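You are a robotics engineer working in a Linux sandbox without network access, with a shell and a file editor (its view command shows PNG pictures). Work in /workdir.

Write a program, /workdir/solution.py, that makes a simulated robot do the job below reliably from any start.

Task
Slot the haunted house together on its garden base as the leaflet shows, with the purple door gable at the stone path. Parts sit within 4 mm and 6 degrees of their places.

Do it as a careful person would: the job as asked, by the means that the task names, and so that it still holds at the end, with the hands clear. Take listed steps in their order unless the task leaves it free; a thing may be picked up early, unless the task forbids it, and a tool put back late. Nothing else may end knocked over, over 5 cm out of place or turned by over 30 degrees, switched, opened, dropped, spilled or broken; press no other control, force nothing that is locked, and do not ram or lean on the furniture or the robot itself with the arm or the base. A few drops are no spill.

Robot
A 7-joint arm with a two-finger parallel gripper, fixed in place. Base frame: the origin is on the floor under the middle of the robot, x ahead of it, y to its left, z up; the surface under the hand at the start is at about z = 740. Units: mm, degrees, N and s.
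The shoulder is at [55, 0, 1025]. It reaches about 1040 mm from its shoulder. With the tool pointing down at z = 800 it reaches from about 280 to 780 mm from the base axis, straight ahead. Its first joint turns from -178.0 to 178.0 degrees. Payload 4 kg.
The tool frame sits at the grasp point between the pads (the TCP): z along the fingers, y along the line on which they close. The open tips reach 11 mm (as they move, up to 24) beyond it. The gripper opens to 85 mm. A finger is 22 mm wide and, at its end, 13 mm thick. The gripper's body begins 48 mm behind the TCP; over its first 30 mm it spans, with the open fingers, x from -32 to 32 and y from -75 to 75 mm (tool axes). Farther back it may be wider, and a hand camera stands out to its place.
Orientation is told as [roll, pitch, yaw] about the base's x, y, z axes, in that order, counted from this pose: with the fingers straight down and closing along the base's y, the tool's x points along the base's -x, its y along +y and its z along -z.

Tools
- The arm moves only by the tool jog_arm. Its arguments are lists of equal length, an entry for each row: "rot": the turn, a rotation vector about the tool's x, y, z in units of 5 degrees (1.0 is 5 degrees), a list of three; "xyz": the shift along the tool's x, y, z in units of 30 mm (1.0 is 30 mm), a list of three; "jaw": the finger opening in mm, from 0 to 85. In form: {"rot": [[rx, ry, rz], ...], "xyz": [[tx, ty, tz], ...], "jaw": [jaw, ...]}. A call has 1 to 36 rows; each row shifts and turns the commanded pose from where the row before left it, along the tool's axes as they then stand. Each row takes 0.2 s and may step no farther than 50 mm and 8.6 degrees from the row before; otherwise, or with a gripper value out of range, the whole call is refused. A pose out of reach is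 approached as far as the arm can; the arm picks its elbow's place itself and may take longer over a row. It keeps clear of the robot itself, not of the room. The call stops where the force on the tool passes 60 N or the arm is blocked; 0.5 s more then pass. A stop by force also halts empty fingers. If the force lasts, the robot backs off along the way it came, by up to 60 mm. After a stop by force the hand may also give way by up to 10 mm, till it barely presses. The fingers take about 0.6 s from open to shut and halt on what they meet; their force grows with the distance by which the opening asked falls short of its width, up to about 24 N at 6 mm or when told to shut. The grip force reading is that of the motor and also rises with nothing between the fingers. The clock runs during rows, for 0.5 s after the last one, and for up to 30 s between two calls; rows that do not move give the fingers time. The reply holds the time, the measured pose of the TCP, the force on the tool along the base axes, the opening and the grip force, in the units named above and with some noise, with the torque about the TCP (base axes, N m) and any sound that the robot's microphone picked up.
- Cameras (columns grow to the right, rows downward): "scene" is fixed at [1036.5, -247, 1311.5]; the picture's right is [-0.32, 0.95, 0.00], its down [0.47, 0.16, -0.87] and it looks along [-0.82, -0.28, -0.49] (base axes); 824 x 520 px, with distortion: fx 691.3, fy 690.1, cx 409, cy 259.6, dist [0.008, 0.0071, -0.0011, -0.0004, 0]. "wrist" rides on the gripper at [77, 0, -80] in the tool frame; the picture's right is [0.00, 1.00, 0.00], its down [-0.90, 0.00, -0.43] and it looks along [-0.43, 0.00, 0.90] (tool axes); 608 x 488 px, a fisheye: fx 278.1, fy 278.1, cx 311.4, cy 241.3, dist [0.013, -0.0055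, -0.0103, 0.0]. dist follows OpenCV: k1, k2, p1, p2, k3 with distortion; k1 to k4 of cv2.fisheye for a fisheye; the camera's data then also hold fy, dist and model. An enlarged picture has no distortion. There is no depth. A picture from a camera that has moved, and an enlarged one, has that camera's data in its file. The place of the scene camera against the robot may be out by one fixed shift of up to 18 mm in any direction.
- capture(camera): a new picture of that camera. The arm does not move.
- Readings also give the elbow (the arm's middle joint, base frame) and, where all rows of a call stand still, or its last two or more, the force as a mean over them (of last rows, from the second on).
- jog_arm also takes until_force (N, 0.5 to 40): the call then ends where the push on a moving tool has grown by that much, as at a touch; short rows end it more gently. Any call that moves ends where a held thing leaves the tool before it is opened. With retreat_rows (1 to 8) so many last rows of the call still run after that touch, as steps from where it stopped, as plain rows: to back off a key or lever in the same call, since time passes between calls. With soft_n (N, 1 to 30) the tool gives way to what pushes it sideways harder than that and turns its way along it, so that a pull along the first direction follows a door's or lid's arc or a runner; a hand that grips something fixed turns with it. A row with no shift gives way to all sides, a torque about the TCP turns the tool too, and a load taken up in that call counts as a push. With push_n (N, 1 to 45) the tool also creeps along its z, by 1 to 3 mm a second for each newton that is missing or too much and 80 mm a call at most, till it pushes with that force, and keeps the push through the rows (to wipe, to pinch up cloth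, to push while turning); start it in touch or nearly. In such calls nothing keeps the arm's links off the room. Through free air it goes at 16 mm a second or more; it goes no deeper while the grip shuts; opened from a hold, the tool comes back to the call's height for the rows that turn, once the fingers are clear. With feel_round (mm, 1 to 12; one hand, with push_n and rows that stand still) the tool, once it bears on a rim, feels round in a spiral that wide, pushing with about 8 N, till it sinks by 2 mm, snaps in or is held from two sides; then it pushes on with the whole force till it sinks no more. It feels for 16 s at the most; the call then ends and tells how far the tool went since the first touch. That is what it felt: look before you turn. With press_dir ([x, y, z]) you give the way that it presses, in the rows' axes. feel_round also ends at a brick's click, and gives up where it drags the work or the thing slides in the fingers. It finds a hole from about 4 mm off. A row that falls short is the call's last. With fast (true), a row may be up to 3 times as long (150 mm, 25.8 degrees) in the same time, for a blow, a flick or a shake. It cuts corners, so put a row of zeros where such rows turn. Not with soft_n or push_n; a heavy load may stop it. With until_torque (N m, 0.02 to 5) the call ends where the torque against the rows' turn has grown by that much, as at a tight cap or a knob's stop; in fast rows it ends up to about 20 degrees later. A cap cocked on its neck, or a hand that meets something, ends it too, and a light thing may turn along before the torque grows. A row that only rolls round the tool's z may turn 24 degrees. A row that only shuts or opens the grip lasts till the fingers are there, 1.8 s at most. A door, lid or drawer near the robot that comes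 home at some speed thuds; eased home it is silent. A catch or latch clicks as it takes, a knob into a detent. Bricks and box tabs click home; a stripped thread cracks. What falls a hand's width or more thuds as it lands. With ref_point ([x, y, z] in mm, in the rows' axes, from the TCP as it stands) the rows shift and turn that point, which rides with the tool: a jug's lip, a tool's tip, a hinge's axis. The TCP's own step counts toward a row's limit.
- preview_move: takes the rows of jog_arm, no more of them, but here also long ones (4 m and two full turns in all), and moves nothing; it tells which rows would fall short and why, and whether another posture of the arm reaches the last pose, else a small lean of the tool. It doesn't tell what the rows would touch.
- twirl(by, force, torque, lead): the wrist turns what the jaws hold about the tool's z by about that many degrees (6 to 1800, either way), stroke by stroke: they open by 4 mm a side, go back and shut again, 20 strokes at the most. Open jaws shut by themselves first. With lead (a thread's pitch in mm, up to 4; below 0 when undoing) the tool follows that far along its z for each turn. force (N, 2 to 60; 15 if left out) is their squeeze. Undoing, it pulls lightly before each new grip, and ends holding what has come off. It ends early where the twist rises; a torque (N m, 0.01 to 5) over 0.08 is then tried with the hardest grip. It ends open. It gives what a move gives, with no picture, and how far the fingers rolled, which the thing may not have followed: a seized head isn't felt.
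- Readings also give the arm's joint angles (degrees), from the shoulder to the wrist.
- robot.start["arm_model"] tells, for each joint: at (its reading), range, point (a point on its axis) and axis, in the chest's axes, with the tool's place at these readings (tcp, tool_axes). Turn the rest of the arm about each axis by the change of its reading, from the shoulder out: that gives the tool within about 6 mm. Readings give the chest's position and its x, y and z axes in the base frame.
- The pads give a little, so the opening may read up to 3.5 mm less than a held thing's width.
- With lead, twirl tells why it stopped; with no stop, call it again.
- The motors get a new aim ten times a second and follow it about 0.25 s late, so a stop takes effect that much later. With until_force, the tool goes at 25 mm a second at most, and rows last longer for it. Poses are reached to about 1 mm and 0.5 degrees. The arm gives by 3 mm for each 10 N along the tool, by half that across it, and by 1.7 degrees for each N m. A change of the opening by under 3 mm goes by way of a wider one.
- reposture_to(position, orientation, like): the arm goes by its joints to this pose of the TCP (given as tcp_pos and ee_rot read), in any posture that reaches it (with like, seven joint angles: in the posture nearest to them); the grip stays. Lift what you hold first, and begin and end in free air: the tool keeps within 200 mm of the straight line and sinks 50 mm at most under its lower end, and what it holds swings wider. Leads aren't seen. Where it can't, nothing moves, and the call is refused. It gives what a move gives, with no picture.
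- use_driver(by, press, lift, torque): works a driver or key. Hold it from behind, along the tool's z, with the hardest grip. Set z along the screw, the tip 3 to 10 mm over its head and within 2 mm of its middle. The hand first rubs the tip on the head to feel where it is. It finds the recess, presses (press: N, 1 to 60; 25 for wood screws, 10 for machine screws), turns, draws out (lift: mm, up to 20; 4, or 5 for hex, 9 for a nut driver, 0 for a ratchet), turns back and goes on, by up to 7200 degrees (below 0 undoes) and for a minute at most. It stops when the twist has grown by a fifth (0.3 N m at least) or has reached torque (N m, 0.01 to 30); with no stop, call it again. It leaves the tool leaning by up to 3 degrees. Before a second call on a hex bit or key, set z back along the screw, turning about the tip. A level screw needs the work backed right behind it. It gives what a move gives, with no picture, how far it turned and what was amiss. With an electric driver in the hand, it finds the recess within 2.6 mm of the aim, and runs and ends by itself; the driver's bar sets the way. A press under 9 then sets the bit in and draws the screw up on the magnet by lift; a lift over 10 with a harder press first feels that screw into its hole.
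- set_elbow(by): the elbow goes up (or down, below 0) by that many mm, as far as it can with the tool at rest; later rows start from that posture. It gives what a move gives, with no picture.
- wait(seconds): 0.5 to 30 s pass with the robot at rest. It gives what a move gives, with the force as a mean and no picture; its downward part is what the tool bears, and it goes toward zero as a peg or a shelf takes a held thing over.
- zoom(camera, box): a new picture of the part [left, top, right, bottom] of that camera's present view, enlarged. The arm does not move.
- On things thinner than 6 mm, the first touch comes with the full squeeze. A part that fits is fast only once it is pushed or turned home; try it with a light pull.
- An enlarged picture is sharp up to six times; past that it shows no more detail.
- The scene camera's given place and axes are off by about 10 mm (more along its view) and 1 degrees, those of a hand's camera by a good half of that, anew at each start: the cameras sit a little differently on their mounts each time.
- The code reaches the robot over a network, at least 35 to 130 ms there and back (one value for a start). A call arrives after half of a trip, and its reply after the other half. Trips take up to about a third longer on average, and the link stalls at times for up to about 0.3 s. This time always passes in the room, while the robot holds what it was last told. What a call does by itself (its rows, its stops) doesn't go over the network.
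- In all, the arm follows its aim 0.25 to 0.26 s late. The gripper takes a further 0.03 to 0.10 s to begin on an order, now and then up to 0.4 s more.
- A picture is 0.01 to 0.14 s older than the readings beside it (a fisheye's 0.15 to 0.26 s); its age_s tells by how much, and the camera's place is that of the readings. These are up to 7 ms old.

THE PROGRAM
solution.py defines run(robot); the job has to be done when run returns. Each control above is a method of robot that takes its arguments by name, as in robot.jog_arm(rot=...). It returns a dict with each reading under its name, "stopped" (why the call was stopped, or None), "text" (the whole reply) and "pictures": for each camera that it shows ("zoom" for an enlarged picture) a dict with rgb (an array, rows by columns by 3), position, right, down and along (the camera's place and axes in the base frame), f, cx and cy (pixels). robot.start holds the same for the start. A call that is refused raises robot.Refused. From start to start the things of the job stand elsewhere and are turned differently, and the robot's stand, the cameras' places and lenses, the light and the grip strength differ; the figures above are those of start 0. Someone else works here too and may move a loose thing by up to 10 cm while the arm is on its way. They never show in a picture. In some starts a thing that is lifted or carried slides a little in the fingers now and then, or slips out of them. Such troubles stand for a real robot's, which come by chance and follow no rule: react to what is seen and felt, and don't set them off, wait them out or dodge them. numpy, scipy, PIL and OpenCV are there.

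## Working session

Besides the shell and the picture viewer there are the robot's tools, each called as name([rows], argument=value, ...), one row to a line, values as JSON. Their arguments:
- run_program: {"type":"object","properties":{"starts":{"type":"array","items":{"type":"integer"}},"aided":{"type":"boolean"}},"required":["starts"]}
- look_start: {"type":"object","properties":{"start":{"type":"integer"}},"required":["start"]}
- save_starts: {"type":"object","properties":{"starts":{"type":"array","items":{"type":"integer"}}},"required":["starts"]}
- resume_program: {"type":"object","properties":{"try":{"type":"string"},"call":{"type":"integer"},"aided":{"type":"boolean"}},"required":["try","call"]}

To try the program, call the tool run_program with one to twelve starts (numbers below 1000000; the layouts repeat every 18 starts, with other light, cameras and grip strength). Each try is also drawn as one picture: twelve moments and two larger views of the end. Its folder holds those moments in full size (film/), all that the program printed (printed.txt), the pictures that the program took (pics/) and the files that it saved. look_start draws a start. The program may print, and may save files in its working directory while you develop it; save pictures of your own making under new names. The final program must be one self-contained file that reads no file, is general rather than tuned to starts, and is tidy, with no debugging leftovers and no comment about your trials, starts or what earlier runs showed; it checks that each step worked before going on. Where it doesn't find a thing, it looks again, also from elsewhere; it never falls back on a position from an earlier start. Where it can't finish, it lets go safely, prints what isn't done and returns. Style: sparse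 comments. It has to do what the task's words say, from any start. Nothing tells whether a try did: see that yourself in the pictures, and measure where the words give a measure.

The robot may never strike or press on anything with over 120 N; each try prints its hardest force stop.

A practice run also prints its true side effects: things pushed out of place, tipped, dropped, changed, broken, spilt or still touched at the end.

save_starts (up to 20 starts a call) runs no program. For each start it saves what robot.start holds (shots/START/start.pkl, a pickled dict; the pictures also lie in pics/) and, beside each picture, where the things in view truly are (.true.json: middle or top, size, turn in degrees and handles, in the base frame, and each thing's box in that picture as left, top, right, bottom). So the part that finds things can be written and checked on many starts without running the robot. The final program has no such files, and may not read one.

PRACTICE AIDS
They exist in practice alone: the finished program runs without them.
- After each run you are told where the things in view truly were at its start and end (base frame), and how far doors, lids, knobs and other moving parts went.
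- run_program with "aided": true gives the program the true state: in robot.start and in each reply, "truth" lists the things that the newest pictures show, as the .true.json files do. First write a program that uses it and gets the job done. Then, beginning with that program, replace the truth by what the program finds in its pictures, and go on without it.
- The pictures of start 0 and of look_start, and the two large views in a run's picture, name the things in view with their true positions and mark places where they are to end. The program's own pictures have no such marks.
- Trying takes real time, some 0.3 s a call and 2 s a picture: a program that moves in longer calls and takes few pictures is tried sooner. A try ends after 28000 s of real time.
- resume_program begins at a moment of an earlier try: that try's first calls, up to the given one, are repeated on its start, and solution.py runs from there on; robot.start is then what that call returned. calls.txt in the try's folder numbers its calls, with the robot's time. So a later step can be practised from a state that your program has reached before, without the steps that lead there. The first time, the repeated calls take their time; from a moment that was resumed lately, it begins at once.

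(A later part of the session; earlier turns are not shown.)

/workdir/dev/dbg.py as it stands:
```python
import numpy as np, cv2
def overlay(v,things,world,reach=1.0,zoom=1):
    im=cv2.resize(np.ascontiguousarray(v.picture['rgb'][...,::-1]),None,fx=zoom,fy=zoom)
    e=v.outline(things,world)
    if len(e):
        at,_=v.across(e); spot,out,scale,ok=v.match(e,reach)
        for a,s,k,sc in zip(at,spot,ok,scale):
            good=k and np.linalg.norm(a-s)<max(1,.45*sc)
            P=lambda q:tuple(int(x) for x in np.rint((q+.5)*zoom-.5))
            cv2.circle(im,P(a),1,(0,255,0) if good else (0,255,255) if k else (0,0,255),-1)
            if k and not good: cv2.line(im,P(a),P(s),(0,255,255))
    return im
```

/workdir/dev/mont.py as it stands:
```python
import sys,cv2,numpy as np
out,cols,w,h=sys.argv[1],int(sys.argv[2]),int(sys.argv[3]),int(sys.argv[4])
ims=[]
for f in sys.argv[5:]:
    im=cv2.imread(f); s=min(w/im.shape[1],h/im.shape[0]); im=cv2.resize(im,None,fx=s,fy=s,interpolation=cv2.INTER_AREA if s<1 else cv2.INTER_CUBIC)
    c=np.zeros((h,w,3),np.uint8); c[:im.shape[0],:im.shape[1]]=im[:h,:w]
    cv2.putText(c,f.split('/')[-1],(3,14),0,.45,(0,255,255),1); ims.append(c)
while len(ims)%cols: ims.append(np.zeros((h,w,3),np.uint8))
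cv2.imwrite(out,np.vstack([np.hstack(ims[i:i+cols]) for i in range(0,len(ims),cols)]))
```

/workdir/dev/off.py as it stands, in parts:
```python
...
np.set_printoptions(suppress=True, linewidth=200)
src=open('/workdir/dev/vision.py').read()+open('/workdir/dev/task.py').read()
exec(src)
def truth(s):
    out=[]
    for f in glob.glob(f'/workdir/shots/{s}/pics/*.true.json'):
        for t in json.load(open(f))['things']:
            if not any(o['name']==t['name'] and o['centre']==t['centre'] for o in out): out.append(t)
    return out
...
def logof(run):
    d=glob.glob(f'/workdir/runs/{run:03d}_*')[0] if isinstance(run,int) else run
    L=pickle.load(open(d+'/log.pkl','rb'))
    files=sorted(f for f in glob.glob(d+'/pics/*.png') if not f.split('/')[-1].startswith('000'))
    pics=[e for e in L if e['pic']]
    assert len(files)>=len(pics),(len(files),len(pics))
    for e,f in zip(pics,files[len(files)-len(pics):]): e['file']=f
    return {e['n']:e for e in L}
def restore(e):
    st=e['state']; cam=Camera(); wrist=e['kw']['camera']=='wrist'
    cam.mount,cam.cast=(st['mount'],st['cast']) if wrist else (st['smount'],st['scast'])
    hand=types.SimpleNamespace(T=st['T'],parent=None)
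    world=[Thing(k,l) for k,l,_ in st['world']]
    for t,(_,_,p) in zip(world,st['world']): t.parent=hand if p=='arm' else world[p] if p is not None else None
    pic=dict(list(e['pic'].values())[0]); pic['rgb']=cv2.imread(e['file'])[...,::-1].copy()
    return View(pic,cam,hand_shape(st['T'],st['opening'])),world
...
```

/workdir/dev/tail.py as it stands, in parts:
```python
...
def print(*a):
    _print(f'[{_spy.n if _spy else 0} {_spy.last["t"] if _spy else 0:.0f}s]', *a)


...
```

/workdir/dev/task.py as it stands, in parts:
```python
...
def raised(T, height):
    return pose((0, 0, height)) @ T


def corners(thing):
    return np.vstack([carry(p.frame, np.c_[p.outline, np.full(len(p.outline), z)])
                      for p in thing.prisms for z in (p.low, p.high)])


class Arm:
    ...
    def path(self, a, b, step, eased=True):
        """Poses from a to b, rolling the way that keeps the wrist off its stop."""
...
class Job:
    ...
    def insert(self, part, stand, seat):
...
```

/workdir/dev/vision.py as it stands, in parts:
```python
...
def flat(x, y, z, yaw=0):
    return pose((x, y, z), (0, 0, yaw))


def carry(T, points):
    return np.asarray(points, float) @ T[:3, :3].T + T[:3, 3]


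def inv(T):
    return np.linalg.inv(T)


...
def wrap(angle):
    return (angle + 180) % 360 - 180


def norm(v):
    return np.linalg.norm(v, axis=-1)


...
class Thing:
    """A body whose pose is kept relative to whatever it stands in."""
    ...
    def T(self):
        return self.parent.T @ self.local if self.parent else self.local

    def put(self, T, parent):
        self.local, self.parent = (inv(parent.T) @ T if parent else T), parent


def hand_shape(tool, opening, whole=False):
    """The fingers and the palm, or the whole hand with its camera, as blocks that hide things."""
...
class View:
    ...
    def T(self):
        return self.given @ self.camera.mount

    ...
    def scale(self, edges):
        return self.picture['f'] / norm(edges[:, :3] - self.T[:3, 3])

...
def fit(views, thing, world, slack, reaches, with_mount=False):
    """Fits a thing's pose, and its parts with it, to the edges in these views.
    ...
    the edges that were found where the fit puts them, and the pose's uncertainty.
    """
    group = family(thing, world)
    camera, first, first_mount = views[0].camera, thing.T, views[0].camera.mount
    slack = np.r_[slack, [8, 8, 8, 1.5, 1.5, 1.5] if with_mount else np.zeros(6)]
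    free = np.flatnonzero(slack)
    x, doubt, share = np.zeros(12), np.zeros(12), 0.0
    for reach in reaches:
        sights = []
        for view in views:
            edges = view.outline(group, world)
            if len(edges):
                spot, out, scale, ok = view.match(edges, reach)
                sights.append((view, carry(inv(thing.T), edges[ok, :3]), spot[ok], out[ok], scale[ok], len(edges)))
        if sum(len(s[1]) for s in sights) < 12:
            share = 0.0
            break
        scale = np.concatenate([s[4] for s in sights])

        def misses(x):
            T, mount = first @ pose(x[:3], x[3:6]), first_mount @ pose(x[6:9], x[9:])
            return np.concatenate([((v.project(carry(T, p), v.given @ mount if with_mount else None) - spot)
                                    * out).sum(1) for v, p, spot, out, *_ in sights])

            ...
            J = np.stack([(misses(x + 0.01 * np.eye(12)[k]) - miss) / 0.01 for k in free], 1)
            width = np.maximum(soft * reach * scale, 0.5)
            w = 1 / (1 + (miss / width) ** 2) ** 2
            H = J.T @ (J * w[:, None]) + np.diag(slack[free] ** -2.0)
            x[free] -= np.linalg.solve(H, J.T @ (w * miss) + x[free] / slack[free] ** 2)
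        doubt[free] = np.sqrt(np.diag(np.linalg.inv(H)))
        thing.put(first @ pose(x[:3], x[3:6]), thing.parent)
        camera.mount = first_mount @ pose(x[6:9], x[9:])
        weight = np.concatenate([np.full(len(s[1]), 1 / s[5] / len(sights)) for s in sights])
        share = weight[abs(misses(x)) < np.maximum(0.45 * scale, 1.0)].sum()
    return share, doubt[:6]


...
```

```bash
cd /workdir && python3 dev/slip.py runs/012_start4 | tail -4 | cut -c1-250; python3 dev/slip.py runs/012_start12 | tail -4| cut -c1-250;  python3 dev/slip.py runs/011_start0 | cut -c1-250; python3 dev/slip.py runs/012_start2 | awk '$2>115 && $2<135' | cut -c1-250; python3 - <<'E'
import sys; sys.path.insert(0,'/workdir/dev')
from off import *
for s in range(18):
    tr=truth(s); b=[t for t in tr if t['name']=='garden base'][0]; B=inv(flat(*b['centre'][:2],756,b['yaw']))
    print(s,[(t['name'],carry(B,t['centre']).round().tolist(),t['size'],round(wrap(t['yaw']-b['yaw']))) for t in tr if t['name'] not in('garden base','window gable','door gable','house side','bare tree','ghost','house roof')])
E
```

```text
012_start4 187 293.9 ghost [ 0.7  0.1 25.2] tilt 0 z 803.2 open 4.1 24.4 [0.0, 0.4, -0.8] 15 uf  stopped in row 13: the force on the tool
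012_start4 203 315.7 bare tree [-0.   0.3 20.2] tilt 0 z 816.2 open 3.9 24.4 [0.6, -1.0, -1.2] 1   
012_start4 205 317.4 bare tree [ 0.9 -0.5 19.4] tilt 0 z 834.4 open 3.9 24.8 [-0.4, -1.2, 0.2] 5 uf  
012_start4 206 319.8 bare tree [nan nan nan] tilt 90 z 997.3 open 0.1 23.1 [0.3, 0.6, -1.1] 16   stopped in row 9: the held thing left th
012_start12 185 283.5 ghost [-0.7  0.4 23. ] tilt 0 z 801.0 open 4.0 37.9 [0.6, -0.2, 0.6] 15 uf  stopped in row 14: the force on the tool
012_start12 200 304.0 bare tree [-0.7  0.1 22.1] tilt 0 z 818.1 open 4.1 38.7 [-1.0, -0.8, -1.4] 1   
012_start12 202 305.9 bare tree [-0.4 -0.3 21.7] tilt 0 z 836.7 open 4.1 38.3 [0.0, 0.6, 0.0] 5 uf  
012_start12 203 307.9 bare tree [nan nan nan] tilt 0 z 981.1 open 0.0 33.8 [0.2, 0.7, 1.7] 16   stopped in row 8: the held thing left th
011_start0 17 36.1 window gable [ 0.2  0.3 44.7] tilt 0 z 855.7 open 4.3 20.9 [0.5, -1.3, 0.6] 1   
011_start0 19 38.0 window gable [-1.6 -0.  62.7] tilt 0 z 873.7 open 4.3 20.5 [0.6, -0.4, -0.1] 5 uf <<< [-1.8 -0.3 18. ] 
011_start0 20 42.4 window gable [-1.8  0.3 68.3] tilt 1 z 1002.3 open 4.3 20.0 [-0.8, 0.5, -0.4] 19  <<< [-0.1  0.3  5.6] 
011_start0 22 48.2 window gable [-1.1  0.  67.9] tilt 1 z 890.9 open 4.3 20.1 [0.3, 0.4, 0.1] 25 uf  stopped in row 24: the force on the tool
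011_start0 23 50.8 window gable [-0.7 -0.3 67.7] tilt 1 z 1002.7 open 4.3 20.6 [-0.6, 0.3, -0.5] 10   
011_start0 24 52.2 window gable [-0.7 -0.2 67.8] tilt 1 z 1002.8 open 4.3 20.4 [-0.5, -0.5, -0.2] 4   
011_start0 26 58.1 window gable [-1.5 -0.3 67.9] tilt 1 z 890.9 open 4.3 20.4 [0.0, -0.5, 0.4] 25 uf  stopped in row 24: the force on the tool
011_start0 27 60.7 window gable [-1.5 -0.4 68. ] tilt 1 z 1003.0 open 4.3 20.0 [-0.7, -0.9, -0.3] 10   
011_start0 28 62.1 window gable [-1.4  0.5 68. ] tilt 1 z 1003.0 open 4.3 20.3 [-0.6, 0.0, -0.3] 4   
011_start0 30 65.0 window gable [nan nan nan] tilt 98 z 961.0 open 0.0 19.1 [0.5, 0.2, -0.1] 25 uf  stopped in row 10: the held thing left t
012_start2 116 153.1 door gable [-1.1  0.4 44.4] tilt 4 z 870.4 open 3.7 20.1 [0.3, -1.4, 0.2] 2 uf  
012_start2 117 154.1 door gable [-1.1 -0.6 44.7] tilt 4 z 870.6 open 3.7 20.2 [-0.7, -0.4, 0.3] 2 uf  
012_start2 118 155.1 door gable [-0.5  0.2 44.7] tilt 4 z 871.6 open 3.7 20.4 [0.6, -0.3, -0.3] 2 uf  
012_start2 119 156.7 door gable [-1.3 -0.1 44.5] tilt 4 z 868.5 open 3.7 20.4 [0.1, 0.1, 0.4] 15 uf  stopped in row 5: the force on the tool 
012_start2 123 160.1 door gable [-0.   0.  50.6] tilt 3 z 879.5 open 3.7 20.4 [-0.5, 0.3, 0.2] 5  <<< [1.3 0.1 6.1] 
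012_start2 127 162.8 door gable [-0.5 -0.2 49.9] tilt 4 z 875.7 open 3.7 19.7 [0.4, -0.2, -1.1] 1 uf  
012_start2 128 164.6 door gable [ 4.4 -0.3 61.6] tilt 1 z 872.0 open 3.7 20.3 [0.8, -0.5, 0.4] 14 uf <<< [ 4.9 -0.1 11.8] stopped in row 6: the force on the tool 
0 [('slotted block', [203.0, 89.0, -8.0], [122.0, 190.0, 16.0], -5), ('short leg', [519.0, 140.0, 19.0], [80.0, 12.0, 60.0], -175), ('short leg', [515.0, 186.0, 19.0], [80.0, 12.0, 60.0], -175), ('long leg', [503.0, 231.0, 21.0], [96.0, 12.0, 64.0], -175), ('leg block', [509.0, 208.0, -5.0], [120.0, 184.0, 22.0], 5), ('long leg', [499.0, 277.0, 21.0], [96.0, 12.0, 64.0], -175)]
1 [('slotted block', [-26.0, 192.0, -8.0], [122.0, 190.0, 16.0], 85), ('short leg', [-129.0, 517.0, 19.0], [80.0, 12.0, 60.0], -79), ('short leg', [-174.0, 508.0, 19.0], [80.0, 12.0, 60.0], -79), ('long leg', [-218.0, 491.0, 21.0], [96.0, 12.0, 64.0], -79), ('leg block', [-196.0, 500.0, -5.0], [120.0, 184.0, 22.0], 101), ('long leg', [-263.0, 483.0, 21.0], [96.0, 12.0, 64.0], -79)]
2 [('slotted block', [-218.0, 3.0, -8.0], [122.0, 190.0, 16.0], 179)]
3 [('slotted block', [207.0, -126.0, -8.0], [122.0, 190.0, 16.0], -3), ('slotted block', [-202.0, -106.0, -8.0], [122.0, 190.0, 16.0], -1)]
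4 [('slotted block', [-222.0, -56.0, -8.0], [122.0, 190.0, 16.0], 0), ('slotted block', [203.0, 2.0, -8.0], [122.0, 190.0, 16.0], -11), ('tea light', [-434.0, -100.0, 3.0], [36.0, 36.0, 38.0], 172)]
5 [('slotted block', [-227.0, -21.0, -8.0], [122.0, 190.0, 16.0], -25)]
6 [('slotted block', [-203.0, -57.0, -8.0], [122.0, 190.0, 16.0], 0)]
7 [('slotted block', [-204.0, 49.0, -8.0], [122.0, 190.0, 16.0], -169), ('leaflet', [39.0, -227.0, 117.0], [420.0, 193.0, 265.0], -180), ('slotted block', [221.0, 92.0, -8.0], [122.0, 190.0, 16.0], -177)]
8 [('slotted block', [215.0, -51.0, -8.0], [122.0, 190.0, 16.0], 10), ('slotted block', [-170.0, -146.0, -8.0], [122.0, 190.0, 16.0], 7)]
9 [('slotted block', [-227.0, -60.0, -8.0], [122.0, 190.0, 16.0], -21), ('tea light', [-441.0, -147.0, 3.0], [36.0, 36.0, 38.0], 178)]
10 [('slotted block', [-113.0, 220.0, -8.0], [122.0, 190.0, 16.0], -118)]
11 [('slotted block', [172.0, -163.0, -8.0], [122.0, 190.0, 16.0], -4), ('short leg', [517.0, -78.0, 19.0], [80.0, 12.0, 60.0], 169), ('short leg', [525.0, -33.0, 19.0], [80.0, 12.0, 60.0], 169), ('long leg', [526.0, 14.0, 21.0], [96.0, 12.0, 64.0], 169), ('leg block', [526.0, -10.0, -5.0], [120.0, 184.0, 22.0], -11), ('long leg', [535.0, 59.0, 21.0], [96.0, 12.0, 64.0], 169)]
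12 [('slotted block', [-227.0, -56.0, -8.0], [122.0, 190.0, 16.0], 18), ('tea light', [-426.0, -147.0, 3.0], [36.0, 36.0, 38.0], 178)]
13 [('slotted block', [222.0, -76.0, -8.0], [122.0, 190.0, 16.0], 3)]
14 [('short leg', [37.0, 524.0, 19.0], [80.0, 12.0, 60.0], -97), ('short leg', [-8.0, 530.0, 19.0], [80.0, 12.0, 60.0], -97), ('slotted block', [85.0, 192.0, -8.0], [122.0, 190.0, 16.0], 82), ('long leg', [-55.0, 528.0, 21.0], [96.0, 12.0, 64.0], -97), ('leg block', [-32.0, 529.0, -5.0], [120.0, 184.0, 22.0], 83), ('long leg', [-101.0, 533.0, 21.0], [96.0, 12.0, 64.0], -97)]
15 [('slotted block', [184.0, -140.0, -8.0], [122.0, 190.0, 16.0], -14)]
16 [('slotted block', [201.0, -93.0, -8.0], [122.0, 190.0, 16.0], -10), ('slotted block', [-235.0, -74.0, -8.0], [122.0, 190.0, 16.0], -31)]
17 [('slotted block', [194.0, -32.0, -8.0], [122.0, 190.0, 16.0], 10), ('slotted block', [-217.0, -115.0, -8.0], [122.0, 190.0, 16.0], -13)]
```

```bash
cd /workdir && python3 dev/mont.py dev/m.png 3 660 416 $(for s in 0 4 6 10 15 16; do echo shots/$s/pics/*scene.png; done)
```

```text
(no output)
```

View /workdir/dev/m.png

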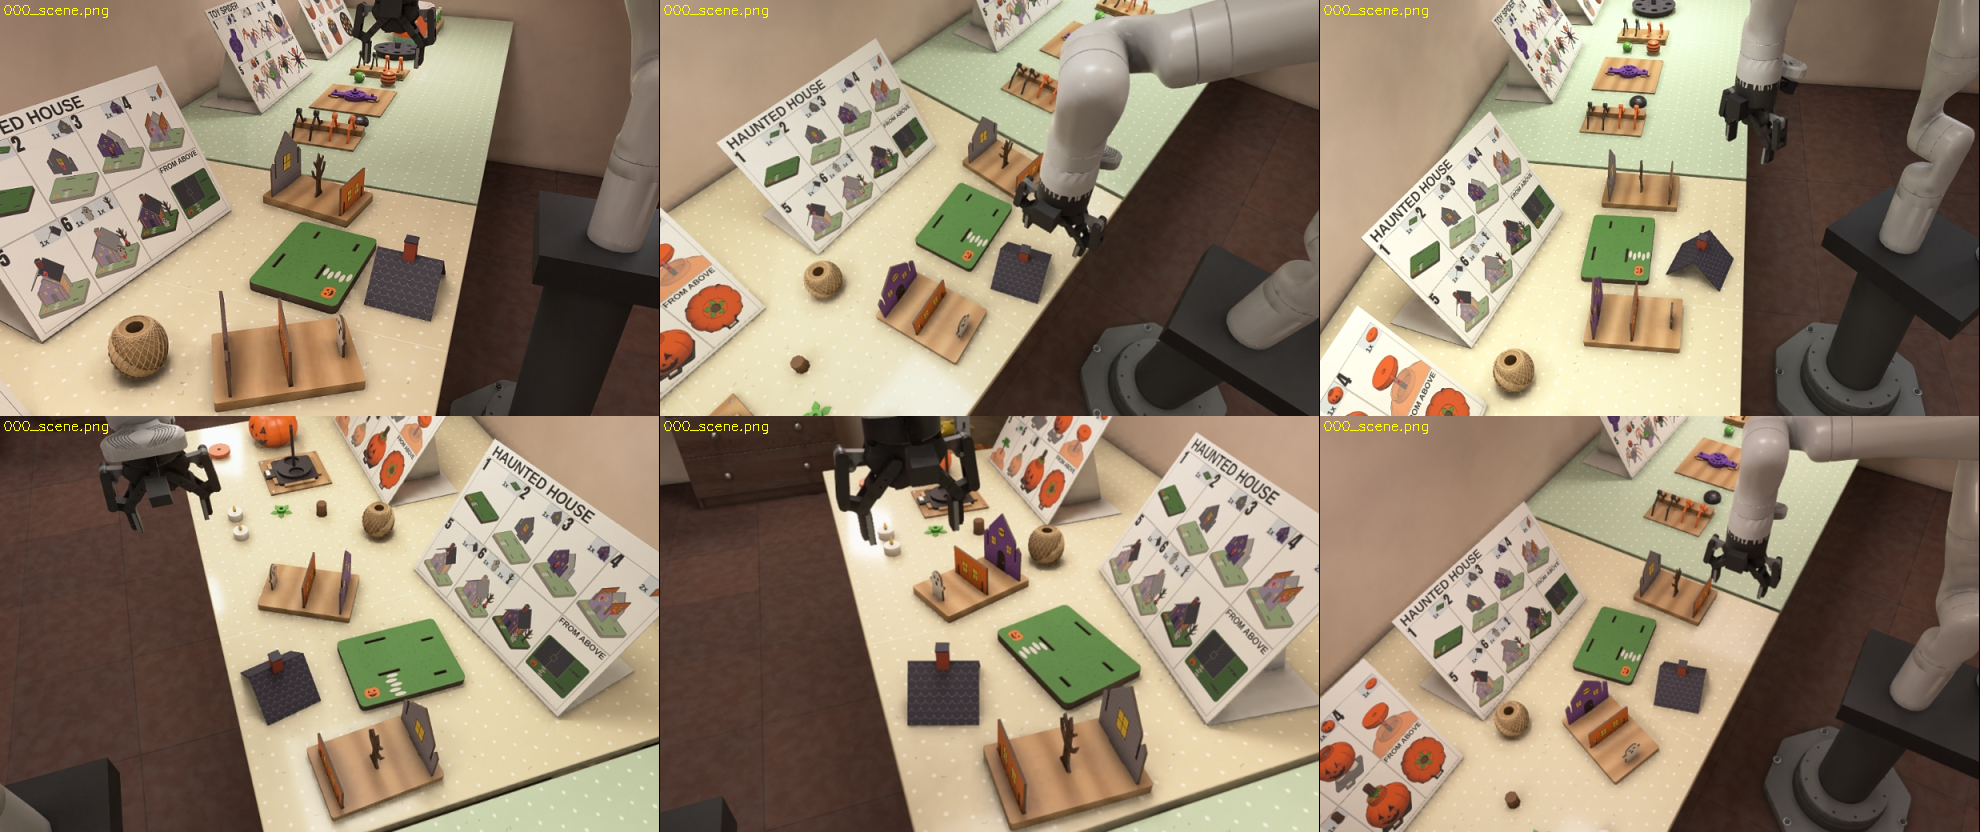

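```bash
cd /workdir && grep -A40 'plan ghost' runs/012_start3/printed.txt | grep -E 'hold|truth|scene|plan|seated' | cut -c1-170; grep -A40 'plan tree' runs/012_start6/printed.txt | grep -E 'hold|truth|scene|plan|seated' | cut -c1-170
```

```text
[165 249s] plan ghost cost 13 lean 8 stretch 602 567 twist 38 67
[174 264s]   hold 0.69 [0.69] [0.1  0.13 0.   0.03 0.04 0.02]
[174 264s]      truth: est-true [ 0.3  0.6 -0.3] tilt est/true 0.0 0 
[181 278s]   scene 0.82 [ 7.9  9.1 11.1  0.3 -0.3  0.6]
[181 278s]   hold 0.71 [0.71 0.49 0.49 0.46 0.43 0.38 0.48] [-0.07  0.29  0.48 -0.05  0.65 -0.05]
[181 278s]      truth: est-true [ 0.7  0.4 -0.2] tilt est/true 0.5 0 
[188 284s]   scene 0.83 [ 5.2  7.2 11.1  0.2 -0.1  0.6]
[188 284s]   hold 0.51 [0.51 0.39 0.34 0.3  0.32 0.32 0.41] [-0.64 -0.25  0.94 -0.06  0.15  0.05]
[188 284s]      truth: est-true [ 0.3 -0.   0.9] tilt est/true 0.2 0 
[188 284s]   seated True [ 0.52  0.93 11.23 -0.19  0.14  0.03]
[192 288s]   scene 0.83 [ 7.8  8.7 11.2  0.3 -0.3  0.5]
[192 288s]   hold 0.48 [0.48 0.45 0.36 0.34 0.39 0.3  0.4 ] [ 0.26  0.17 -0.45  0.23 -0.2  -0.02]
[192 288s]      truth: est-true [0.2 0.4 0.4] tilt est/true 0.1 0 
[199 295s]   scene 0.84 [ 7.2  7.4 12.1  0.2 -0.3  0.5]
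[199 295s]   hold 0.64 [0.64 0.48 0.51 0.43 0.39 0.5  0.44] [-0.03 -0.08  0.14 -0.12 -0.29  0.06]
[199 295s]      truth: est-true [0.1 0.5 0.6] tilt est/true 0.4 0 
[199 295s]   seated True [ 0.    0.13  0.92 -0.08 -0.36 -0.12]
[204 304s] plan tree cost 11 lean 0 stretch 469 654 twist -103 -110
[214 323s]   hold 0.62 [0.62] [ 0.76  0.1   0.01  0.29 -0.3   0.14]
[214 323s]      truth: est-true [ 0.1 -0.3  0. ] tilt est/true 0.6 0 
[221 337s]   scene 0.84 [ 6.9  8.8 11.3  0.3 -0.3  0.6]
[221 337s]   hold 0.49 [0.49 0.49 0.25 0.17 0.21 0.43 0.26] [-0.08 -0.2   1.6  -0.19  0.69 -0.09]
[176 274s] plan tree cost 9 lean 0 stretch 638 686 twist -80 -91
[183 286s]   hold 0.74 [0.74] [ 0.69 -0.72  0.01  0.26 -0.73 -0.33]
[183 286s]      truth: est-true [ 1.2 -0.8  0.4] tilt est/true 0.7 0 
[190 299s]   scene 0.89 [-6.3  4.6 28.9 -0.8  0.8  1.6]
[190 299s]   hold 0.65 [0.65 0.3  0.06 0.27 0.25 0.39 0.13] [-0.03 -0.03  0.41 -0.24  0.17  0.15]
[190 299s]      truth: est-true [ 0.7 -1.   0.2] tilt est/true 0.4 1 
[200 311s]   scene 0.89 [-7.4  5.1 28.8 -0.7  0.9  1.6]
[200 311s]   hold 0.36 [0.33 0.18 0.13 0.13 0.24 0.36 0.35] [ -0.15  -0.57 -24.51   0.7   -0.32  -0.15]
[200 311s]      truth: est-true [  0.1  -2.  -23.8] tilt est/true 1.0 1 <<<<<
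[200 311s]   seated True [ 0.43 -0.52 -0.38  0.92 -0.28 -0.37]
```

```bash
cd /workdir && cat > dev/t8.py <<'E'
import sys; sys.path.insert(0,'/workdir/dev')
from off import *
ims=[]
for a in sys.argv[1:]:
    if not a.isdigit(): L=logof(a); continue
    n=int(a); v,w=restore(L[n]); 
    held=[t for t in w if t.parent is not None and not isinstance(t.parent,Thing)]
    wrist=L[n]['kw']['camera']=='wrist'
    if not wrist: v.blockers=hand_shape(L[n]['state']['T'],L[n]['state']['opening'],True)
    im=overlay(v,held if held and wrist and L[n]['kw']['box'][2]-L[n]['kw']['box'][0]<130 else w,w,1.5)
    f=f'/tmp/o{len(ims)}_{n}.png'; cv2.imwrite(f,im); ims.append(f)
import os
os.system(f'python3 /workdir/dev/mont.py /workdir/dev/m.png {2 if len(ims)<5 else 3} {"824 608" if len(ims)<5 else "660 520"} '+' '.join(ims))
E
python3 dev/t8.py runs/012_start6 189 190 199 200
```

```text
(no output)
```

View /workdir/dev/m.png

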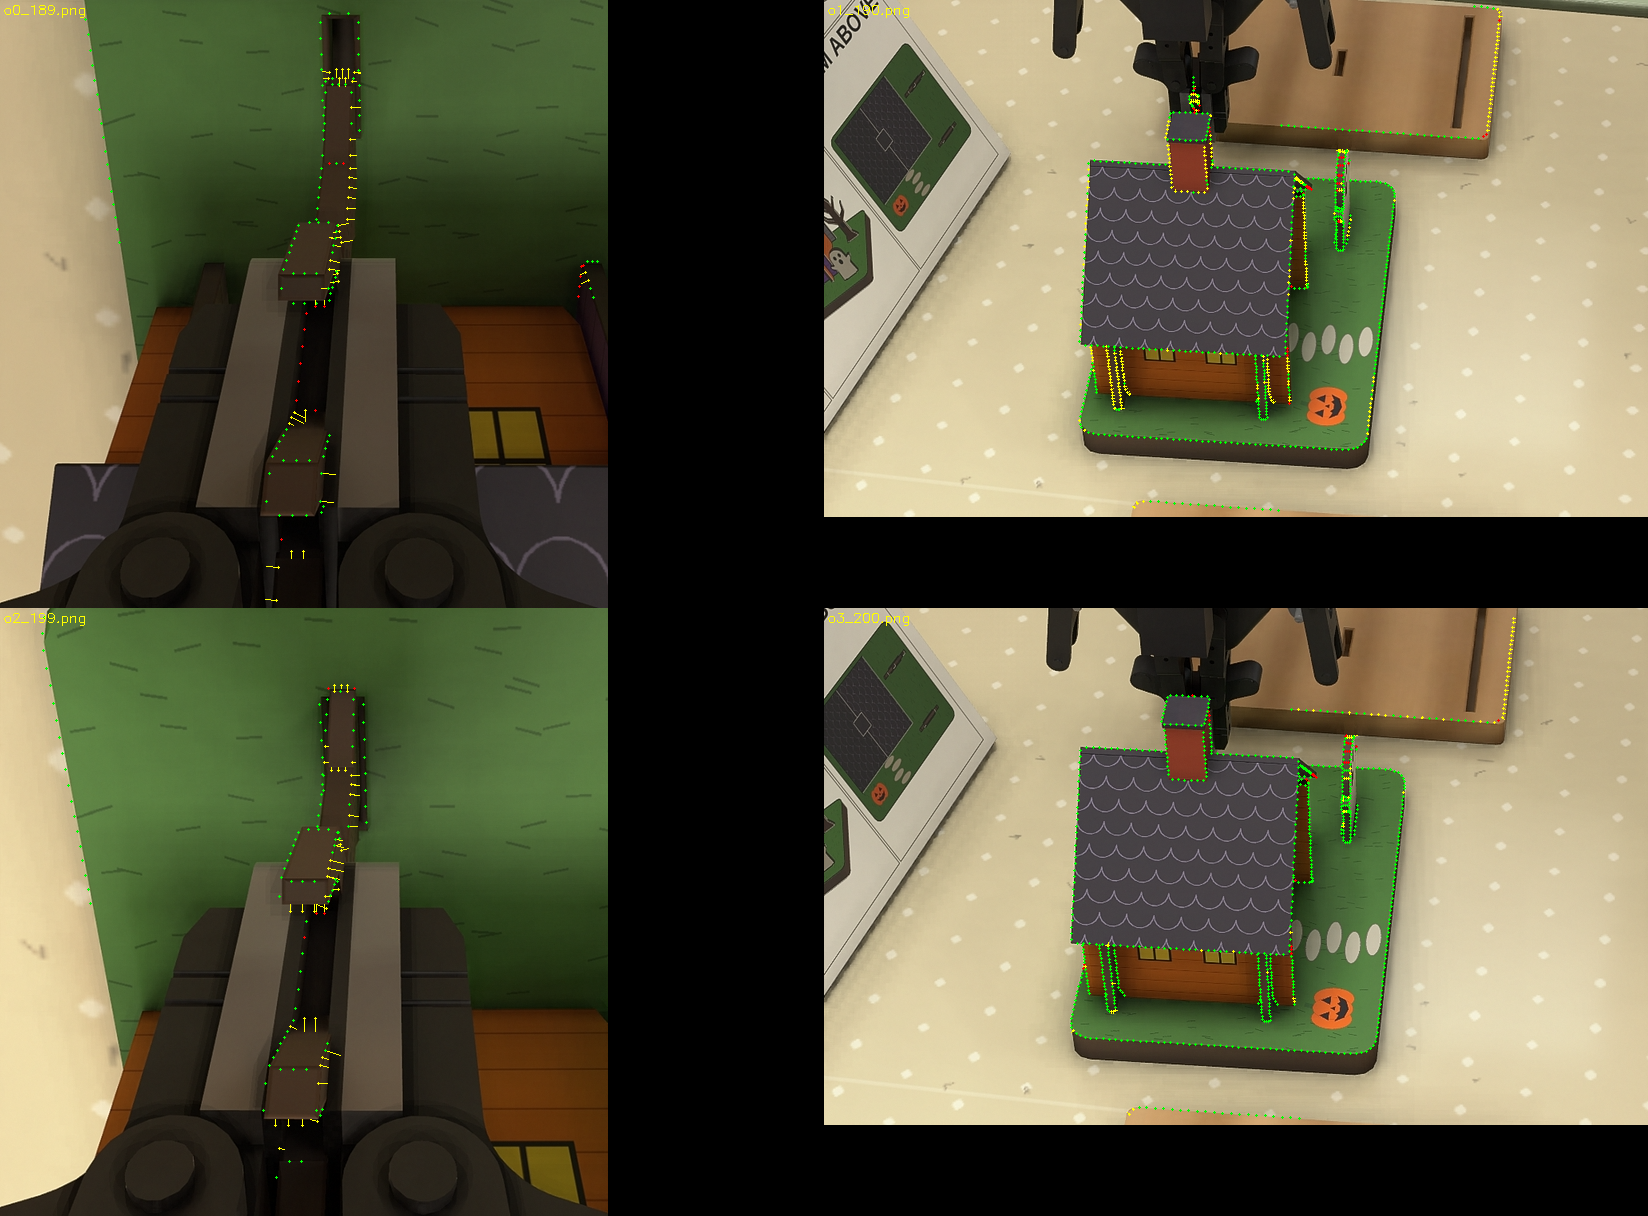

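```bash
cd /workdir && cat > dev/t11.py <<'E'
import sys; sys.path.insert(0,'/workdir/dev')
from off import *
best={}
for d in sorted(glob.glob('runs/012_*'))+glob.glob('runs/011_*'):
    L=logof(d); seen={}
    for n,e in L.items():
        for t in e['truth'] or []: seen.setdefault(t['name'],t)
    b=seen['garden base']; B=inv(flat(*b['centre'][:2],756,b['yaw']))
    print(d,[(k,carry(B,seen[k]['centre']).round().tolist(),round(wrap(seen[k]['yaw']-b['yaw']))) for k in seen if k in('leaflet','ball of twine') or 'twine' in k], 'shoulder',carry(B,[0,0,756]).round())
    for n,e in L.items():
        if e['name']!='zoom' or n<12: continue
        st=e['state']; pic=list(e['pic'].values())[0]
        world=[Thing(k,l) for k,l,_ in st['world']]
        for t,(_,_,p) in zip(world,st['world']): t.parent=types.SimpleNamespace(T=st['T']) if p=='arm' else world[p] if p is not None else None
        for t in world:
            if t.kind in('base','rack','roof'): continue
            eye=carry(inv(t.T),pic['position'])-(0,0,40); q=eye[1]/norm(eye)
            c=carry(t.T,(0,0,35))-pic['position']; uv=np.array([c@pic['right'],c@pic['down']])/(c@pic['along'])*pic['f']+(pic['cx'],pic['cy'])
            if (uv>100).all() and (uv<450).all():
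                k=(t.kind,q>0)
                if abs(q)>best.get(k,(0,))[0]: best[k]=(abs(q),d,n,uv,e['file'],pic['f']/norm(c))
ims=[]
for side in (False,True):
  row=[]
  for kind in ['window gable','door gable','side','ghost','tree']:
    q,d,n,uv,f,s=best[kind,side]; print(kind,side,round(q,2),d,n)
    im=cv2.imread(f); r=int(75*s); row.append(cv2.resize(cv2.getRectSubPix(im,(2*r,2*r),tuple(map(float,uv))),(360,360)))
  ims.append(np.hstack(row))
cv2.imwrite('dev/m.png',np.vstack(ims))
print(L[1]['last'].keys()); st=pickle.load(open('shots/0/start.pkl','rb')); print(st['arm_model'])
E
python3 dev/t11.py
```

```text
runs/012_start1 [('leaflet', [-263.0, -89.0, 117.0], 90), ('ball of twine', [1.0, -283.0, 20.0], 99)] shoulder [471. 477.   0.]
runs/012_start11 [('leaflet', [-16.0, 279.0, 117.0], -4), ('ball of twine', [-319.0, 198.0, 20.0], -9)] shoulder [ 196. -658.    0.]
runs/012_start12 [('leaflet', [62.0, 247.0, 117.0], 1), ('ball of twine', [-336.0, 165.0, 20.0], -23)] shoulder [ 294. -573.    0.]
runs/012_start13 [('leaflet', [18.0, 238.0, 117.0], -3), ('ball of twine', [-346.0, 7.0, 20.0], 6)] shoulder [ 286. -581.    0.]
runs/012_start14 [('leaflet', [-265.0, 81.0, 117.0], 87), ('ball of twine', [-80.0, -276.0, 20.0], 84)] shoulder [639. 245.   0.]
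runs/012_start2 [('leaflet', [-49.0, -259.0, 117.0], 176), ('ball of twine', [312.0, -99.0, 20.0], -163)] shoulder [-225.  593.    0.]
runs/012_start3 [('leaflet', [39.0, 265.0, 117.0], -15), ('ball of twine', [-262.0, 135.0, 20.0], -30)] shoulder [ 348. -579.    0.]
runs/012_start4 [('leaflet', [-12.0, 319.0, 117.0], -5), ('ball of twine', [-277.0, 172.0, 20.0], 3)] shoulder [ 132. -634.    0.]
runs/012_start5 [('leaflet', [24.0, 270.0, 117.0], -26), ('ball of twine', [-295.0, 188.0, 20.0], 5)] shoulder [ 166. -634.    0.]
runs/012_start6 [('leaflet', [-63.0, 300.0, 117.0], -14), ('ball of twine', [-348.0, 149.0, 20.0], -5)] shoulder [ 128. -694.    0.]
runs/012_start8 [('leaflet', [-100.0, 261.0, 117.0], 1), ('ball of twine', [-341.0, -3.0, 20.0], 26)] shoulder [ 423. -549.    0.]
runs/012_start9 [('ball of twine', [-381.0, 119.0, 20.0], 0), ('leaflet', [8.0, 317.0, 117.0], -20)] shoulder [ 126. -667.    0.]
runs/011_start15 [('leaflet', [56.0, 236.0, 117.0], -19), ('ball of twine', [-261.0, 144.0, 20.0], -21)] shoulder [ 120. -696.    0.]
runs/011_start10 [('leaflet', [262.0, 44.0, 117.0], -76), ('ball of twine', [89.0, 364.0, 20.0], -104)] shoulder [-656. -200.    0.]
runs/011_start0 [('leaflet', [-103.0, 342.0, 117.0], -6), ('ball of twine', [-298.0, 118.0, 20.0], -11)] shoulder [ 366. -457.    0.]
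runs/011_start9 [] shoulder [ 126. -667.    0.]
window gable False 0.71 runs/012_start14 123
door gable False 0.58 runs/012_start14 201
side False 0.91 runs/012_start6 198
ghost False 0.35 runs/012_start12 179
tree False 0.46 runs/012_start8 108
window gable True 0.34 runs/012_start5 111
door gable True 0.72 runs/012_start8 128
side True 0.91 runs/012_start8 313
ghost True 0.83 runs/012_start9 91
tree True 0.85 runs/011_start10 211
dict_keys(['stopped', 't', 'tcp_pos', 'ee_rot', 'contact_force', 'ft_torque', 'opening', 'gripper_force', 'joint angles', 'elbow', 'out of reach, approached as far as the arm can', "joints allow a turn about the tool's z of", 'chest position', 'chest axes'])
{'at': [-92.72, 19.78, 0.25, 86.59, -0.1, 73.63, -87.02], 'range': [[-175.0, 175.0], [-126.0, 126.0], [-175.0, 175.0], [2.0, 145.0], [-175.0, 175.0], [-117.0, 117.0], [-175.0, 175.0]], 'point': [[60.0, 0.0, -128.4], [54.6, 0.3, 0.0], [44.9, -70.6, 198.0], [47.9, -142.0, 395.9], [43.9, -342.1, 337.2], [38.8, -443.6, 307.3], [39.0, -443.6, 139.9]], 'axis': [[0.0, 0.0, 1.0], [0.9989, -0.0474, 0.0], [0.0161, 0.3381, -0.941], [0.9987, -0.0515, -0.0015], [0.0498, 0.9582, 0.2818], [0.9986, -0.052, 0.0003], [-0.0003, 0.0, 1.0]], 'slides': [False, False, False, False, False, False, False], 'tcp': [39.0, -443.6, -2.2], 'tool_axes': [[-1.0, 0.0, -0.0003], [0.0, 1.0, 0.0], [0.0003, 0.0, -1.0]]}
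```

View /workdir/dev/m.png

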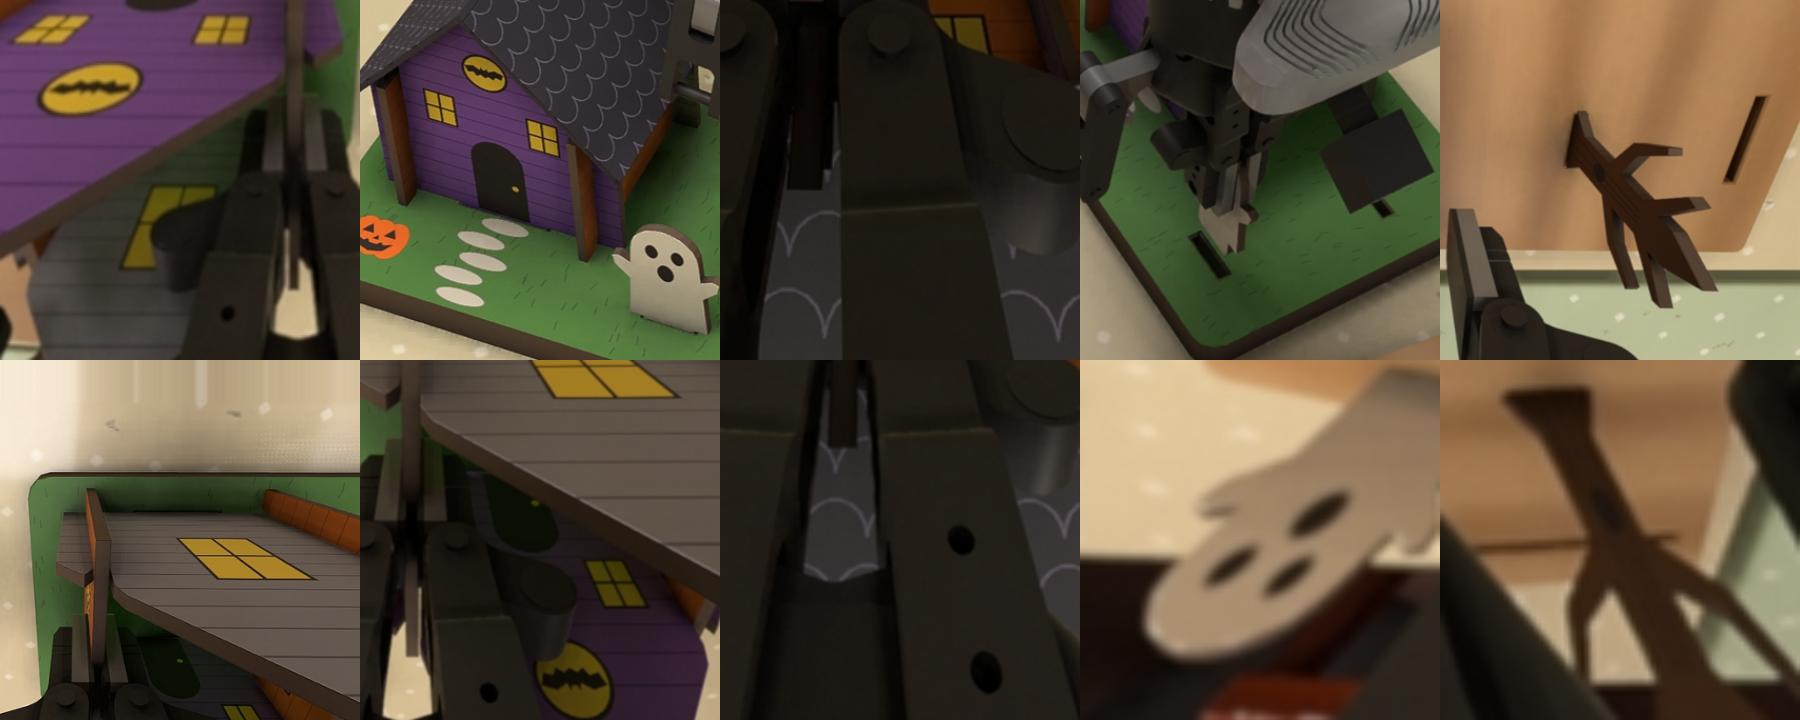

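```bash
cd /workdir && cp dev/task.py dev/task_v2.py && cp dev/vision.py dev/vision_v2.py && python3 - <<'E'
s=open('dev/vision.py').read()
s=s.replace("""                sights.append((view, carry(inv(thing.T), edges[ok, :3]), spot[ok], out[ok], scale[ok], len(edges)))
""","""                # Edges that run one way in a picture count about as much as those that run the other way.
                upright = abs(out[:, 0]) > abs(out[:, 1])
                weight = 1 / (np.where(upright, upright.sum(), (~upright).sum()) + 12)
                total += weight.sum()
                sights.append((view, carry(inv(thing.T), edges[ok, :3]), spot[ok], out[ok], scale[ok], weight[ok]))
""").replace("        sights = []\n","        sights, total = [], 0.1\n")
s=s.replace("""        weight = np.concatenate([np.full(len(s[1]), 1 / s[5] / len(sights)) for s in sights])
        share = weight[abs(misses(x)) < np.maximum(0.45 * scale, 1.0)].sum()
""","""        share = np.concatenate([s[5] for s in sights])[abs(misses(x)) < np.maximum(0.45 * scale, 1.0)].sum() / total
""")
open('dev/vision.py','w').write(s)
E
cat > dev/t12.py <<'E'
import sys; sys.path.insert(0,'/workdir/dev')
from off import *
NM={'tree': 'bare tree', 'side': 'house side', 'roof': 'house roof'}
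res={}
for d in sys.argv[1:]:
    L=logof(d)
    for n,e in L.items():
        if e['name']!='zoom' or e['kw']['camera']!='wrist' or n+1 not in L or L[n+1]['kw'].get('camera')!='scene': continue
        v,w=restore(e); held=[t for t in w if t.parent is not None and not isinstance(t.parent,Thing)]
        if not held: continue
        p=held[0]; c=corners(p); mid=lambda:carry(p.T,(c.min(0)+c.max(0))/2)
        off=e['state']['T'][:3,3]-e['last']['tcp_pos']
        ts=[t for t in e['truth'] if t['name']==NM.get(p.kind,p.kind)]
        if not ts: continue
        t=min(ts,key=lambda t:norm(mid()-t['centre'])); err=lambda:(mid()-off-t['centre'])@p.T[:3,:3]
        p.put(raised(p.T,-err()[2]),p.parent); true=p.T
        out=[]
        for slid in (0,6,15):
            fits=[]
            for drop in range(0,30,4):
                p.put(raised(true,slid-drop),p.parent)
                slack=[3]*6 if p.kind=='roof' else [0.5,0.3,2,0.3,1,0.3]
                sh,_=fit([v],p,w,slack,[2.5,1.2,0.7,0.5]); fits.append((sh-0.003*drop,p.local,err()))
            b=max(fits,key=lambda f:f[0]); oth=max([f[0] for f in fits if abs(f[2][2]-b[2][2])>4]+[0])
            out.append(f'{b[0]:.2f}/{oth:.2f} {b[2].round(1)}'); res.setdefault(p.kind,[]).append(abs(b[2][2]))
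        print(d[5:],n,p.kind,*out,flush=True)
for k,v in res.items(): print(k,len(v),np.median(v).round(1),(np.array(v)>3).sum())
E
(python3 dev/t12.py runs/012_start{1,3,5} > /tmp/a.txt & python3 dev/t12.py runs/012_start{9,11,6} > /tmp/b.txt; wait); cut -c1-150 /tmp/a.txt; tail -6 /tmp/b.txt
```

```text
012_start1 23 window gable 0.93/0.61 [ 0.3  0.6 -0.4] 0.93/0.59 [ 0.3  0.6 -0.3] 0.91/0.65 [ 0.2  0.6 -0.2]
012_start1 28 window gable 0.94/0.60 [ 0.2  0.1 -1.1] 0.93/0.58 [ 0.2  0.1 -1.1] 0.91/0.63 [ 0.2  0.1 -1.1]
012_start1 32 window gable 0.94/0.61 [-0.3 -0.  -0.3] 0.94/0.58 [-0.3 -0.  -0.1] 0.92/0.63 [-0.3 -0.  -0. ]
012_start1 37 window gable 0.94/0.57 [0.1 0.1 0.2] 0.94/0.55 [0.  0.  0.5] 0.91/0.63 [0.1 0.  0.3]
012_start1 56 door gable 0.93/0.80 [ 0.4  0.4 -0.1] 0.93/0.89 [0.3 0.4 1.1] 0.94/0.89 [0.1 0.3 4.6]
012_start1 64 door gable 0.93/0.73 [0.4 0.3 0.2] 0.93/0.76 [0.3 0.3 1.3] 0.93/0.88 [0.2 0.3 3.6]
012_start1 83 side 0.89/0.72 [ 0.4  0.1 -0. ] 0.89/0.71 [0.3 0.1 0.3] 0.86/0.00 [0.3 0.1 0.4]
012_start1 93 side 0.93/0.53 [ 0.3  0.8 -0.1] 0.93/0.50 [0.2 0.8 0.3] 0.93/0.00 [0.1 0.8 0.9]
012_start1 112 side 0.93/0.65 [0.3 0.4 0.1] 0.93/0.73 [0.2 0.4 0.6] 0.93/0.00 [0.1 0.4 1.2]
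012_start1 121 side 0.93/0.54 [ 0.1  0.9 -0.5] 0.93/0.57 [ 0.   0.9 -0.1] 0.92/0.00 [-0.1  0.9  0.2]
012_start1 142 roof 0.91/0.36 [ 0.4 -0.3 -0.8] 0.90/0.46 [ 0.4 -0.3 -0.7] 0.87/0.57 [ 0.4 -0.3 -0.7]
012_start1 149 roof 0.90/0.36 [-0.5  0.2 -0.8] 0.90/0.36 [-0.5  0.2 -0.8] 0.86/0.59 [-0.5  0.2 -0.8]
012_start1 171 ghost 0.60/0.45 [-0.9  0.4 -0.5] 0.64/0.46 [-0.8  0.4  1.5] 0.63/0.57 [-0.8  0.4  1.5]
012_start1 180 ghost 0.66/0.49 [-0.  -0.   1.8] 0.64/0.47 [-0.  -0.   1.8] 0.63/0.47 [-0.3 -0.   2.4]
012_start1 202 tree 0.71/0.43 [ 0.1 -0.3  0.6] 0.70/0.55 [ 0.1 -0.3  0.6] 0.66/0.58 [ 0.1 -0.3  0.6]
012_start1 210 tree 0.68/0.49 [ 0.2 -0.7  0.5] 0.72/0.56 [ 0.  -0.7  0.1] 0.66/0.49 [ 0.2 -0.7  0.6]
012_start3 23 window gable 0.86/0.60 [-0.2  0.2 -0.4] 0.86/0.58 [-0.2  0.2  0. ] 0.83/0.61 [-0.3  0.2  0.1]
012_start3 28 window gable 0.85/0.62 [ 0.4  0.2 -0.3] 0.86/0.61 [0.3 0.1 0.3] 0.85/0.62 [0.3 0.1 0.6]
012_start3 50 door gable 0.90/0.70 [ 0.2  0.7 -0.4] 0.89/0.67 [ 0.2  0.7 -0.3] 0.86/0.62 [0.2 0.7 0. ]
012_start3 55 door gable 0.93/0.70 [ 0.4  0.4 -0.5] 0.93/0.68 [ 0.4  0.4 -0.4] 0.94/0.00 [0.2 0.4 0.7]
012_start3 77 side 0.86/0.37 [-0.1 -0.1 -1.2] 0.86/0.38 [-0.1 -0.1 -0.9] 0.86/0.00 [-0.2 -0.1 -0.4]
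012_start3 85 side 0.92/0.59 [0.7 0.1 0.4] 0.91/0.53 [0.7 0.1 1.8] 0.89/0.69 [0.6 0.1 0.8]
012_start3 107 side 0.93/0.78 [0.8 0.4 0.6] 0.93/0.76 [0.7 0.4 0.9] 0.92/0.00 [0.7 0.4 1.1]
012_start3 116 side 0.93/0.00 [-0.   0.2 -1. ] 0.93/0.00 [-0.1  0.2 -0.8] 0.93/0.00 [-0.1  0.2 -0.4]
012_start3 123 side 0.93/0.80 [0.8 0.5 0.5] 0.93/0.77 [0.8 0.5 0.7] 0.93/0.75 [0.7 0.5 1.1]
012_start3 132 side 0.89/0.54 [0.4 0.2 0.9] 0.90/0.54 [0.3 0.2 1.4] 0.87/0.00 [0.3 0.2 1.4]
012_start3 152 roof 0.88/0.34 [ 0.7  0.6 -0.3] 0.87/0.44 [ 0.7  0.6 -0.3] 0.88/0.55 [ 0.6  0.6 -0.2]
012_start3 159 roof 0.91/0.38 [ 1.   0.5 -0.1] 0.91/0.35 [ 1.   0.5 -0.1] 0.88/0.56 [ 1.   0.5 -0.1]
012_start3 180 ghost 0.64/0.44 [0.4 0.4 0.6] 0.64/0.55 [0.3 0.4 1. ] 0.60/0.53 [0.2 0.4 1.2]
012_start3 187 ghost 0.64/0.45 [ 0.6 -0.   0.3] 0.63/0.45 [ 0.4 -0.   0.6] 0.61/0.52 [ 0.4 -0.   0.8]
012_start3 191 ghost 0.60/0.47 [0.2 0.4 0.4] 0.59/0.47 [0.  0.4 0.9] 0.57/0.48 [0.  0.4 0.9]
012_start3 198 ghost 0.64/0.49 [0.1 0.5 0.5] 0.63/0.51 [-0.1  0.5  1. ] 0.61/0.55 [-0.1  0.5  1.1]
012_start3 220 tree 0.61/0.39 [ 1.  -0.3  0.9] 0.60/0.54 [ 1.  -0.3 -0.1] 0.56/0.41 [ 1.  -0.3  0.9]
012_start3 227 tree 0.63/0.45 [ 0.1 -0.2 -0.6] 0.59/0.55 [ 0.  -0.2  0.3] 0.59/0.52 [ 0.1 -0.2 -0.6]
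012_start3 231 tree 0.39/0.39 [  4.8   0.1 -22.2] 0.60/0.38 [ 0.7 -0.   0.9] 0.58/0.49 [ 0.8 -0.   0.2]
012_start3 236 tree 0.62/0.33 [1. 0. 0.] 0.60/0.50 [ 0.9  0.  -0.1] 0.57/0.47 [1. 0. 0.]
012_start3 240 tree 0.60/0.37 [ 0.3 -0.1  0.4] 0.58/0.50 [ 0.3 -0.1  0.5] 0.55/0.48 [ 0.3 -0.1  0.4]
012_start3 246 tree 0.61/0.36 [ 0.4 -0.4 -0.2] 0.59/0.49 [ 0.3 -0.4  0.8] 0.56/0.38 [ 0.4 -0.4  0.8]
012_start3 250 tree 0.60/0.36 [ 0.4 -0.3  0.4] 0.60/0.52 [ 0.5 -0.3 -0.6] 0.56/0.56 [ 0.5 -0.3 -0.5]
012_start3 258 tree 0.59/0.40 [ 0.5 -0.3  0.3] 0.59/0.38 [ 0.4 -0.3  1.1] 0.55/0.47 [ 0.4 -0.3  1.1]
012_start5 23 window gable 0.94/0.50 [-0.2  0.5 -1.5] 0.94/0.50 [-0.2  0.5 -1.4] 0.93/0.00 [-0.2  0.5 -1. ]
012_start5 31 window gable 0.94/0.61 [-0.5  0.1 -0.7] 0.94/0.00 [-0.5  0.1 -0.4] 0.91/0.71 [-0.5  0.1 -0.4]
012_start5 52 door gable 0.93/0.67 [ 0.3  0.1 -1.4] 0.91/0.79 [ 0.3  0.1 -1.4] 0.89/0.77 [ 0.3  0.1 -1.4]
012_start5 59 door gable 0.93/0.56 [-0.2 -0.7 -0.7] 0.93/0.60 [-0.2 -0.7 -0.7] 0.92/0.67 [-0.2 -0.7 -0.6]
012_start5 80 side 0.90/0.61 [-0.2 -0.6 -1.1] 0.90/0.00 [-0.3 -0.6 -1. ] 0.87/0.53 [-0.3 -0.6 -0.9]
012_start5 87 side 0.88/0.43 [-0.4 -0.8 -0.8] 0.87/0.47 [-0.5 -0.8 -0.5] 0.87/0.00 [-0.5 -0.8  0.3]
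012_start5 106 side 0.89/0.61 [ 0.2  0.5 -1. ] 0.89/0.00 [ 0.3  0.5 -0.8] 0.88/0.45 [ 0.3  0.5 -0.7]
012_start5 112 side 0.91/0.48 [-0.3  0.9 -0.6] 0.91/0.00 [-0.2  0.9 -0.4] 0.91/0.71 [-0.2  0.9 -0.1]
012_start5 134 roof 0.94/0.31 [-0.2 -0.1 -1.5] 0.94/0.34 [-0.2 -0.2 -1.5] 0.91/0.57 [-0.2 -0.1 -1.5]
012_start5 141 roof 0.91/0.52 [-0.3 -0.1 -0.9] 0.91/0.35 [-0.3 -0.1 -0.9] 0.89/0.57 [-0.4 -0.1 -0.9]
012_start5 160 ghost 0.69/0.42 [ 0.  -0.2 -1.2] 0.67/0.51 [ 0.  -0.2 -1.2] 0.65/0.53 [-0.4 -0.3  0.2]
012_start5 168 ghost 0.73/0.51 [ 0.  -0.1 -0.4] 0.71/0.58 [ 0.1 -0.1 -0.4] 0.68/0.56 [ 0.1 -0.1 -0.5]
012_start5 187 tree 0.73/0.28 [ 0.5  0.4 -0.3] 0.72/0.46 [ 0.5  0.4 -0.3] 0.68/0.43 [ 0.5  0.4 -0.3]
012_start5 195 tree 0.71/0.40 [-0.1  1.1 -0.3] 0.70/0.45 [-0.1  1.1 -0.2] 0.68/0.47 [0.5 1.1 0.5]
window gable 24 0.4 0
door gable 18 0.7 2
side 42 0.7 0
roof 18 0.8 0
ghost 24 0.9 0
tree 36 0.5 1
window gable 18 0.6 0
door gable 18 0.4 0
side 42 0.5 3
roof 18 0.4 0
ghost 36 0.9 2
tree 24 0.8 0
```

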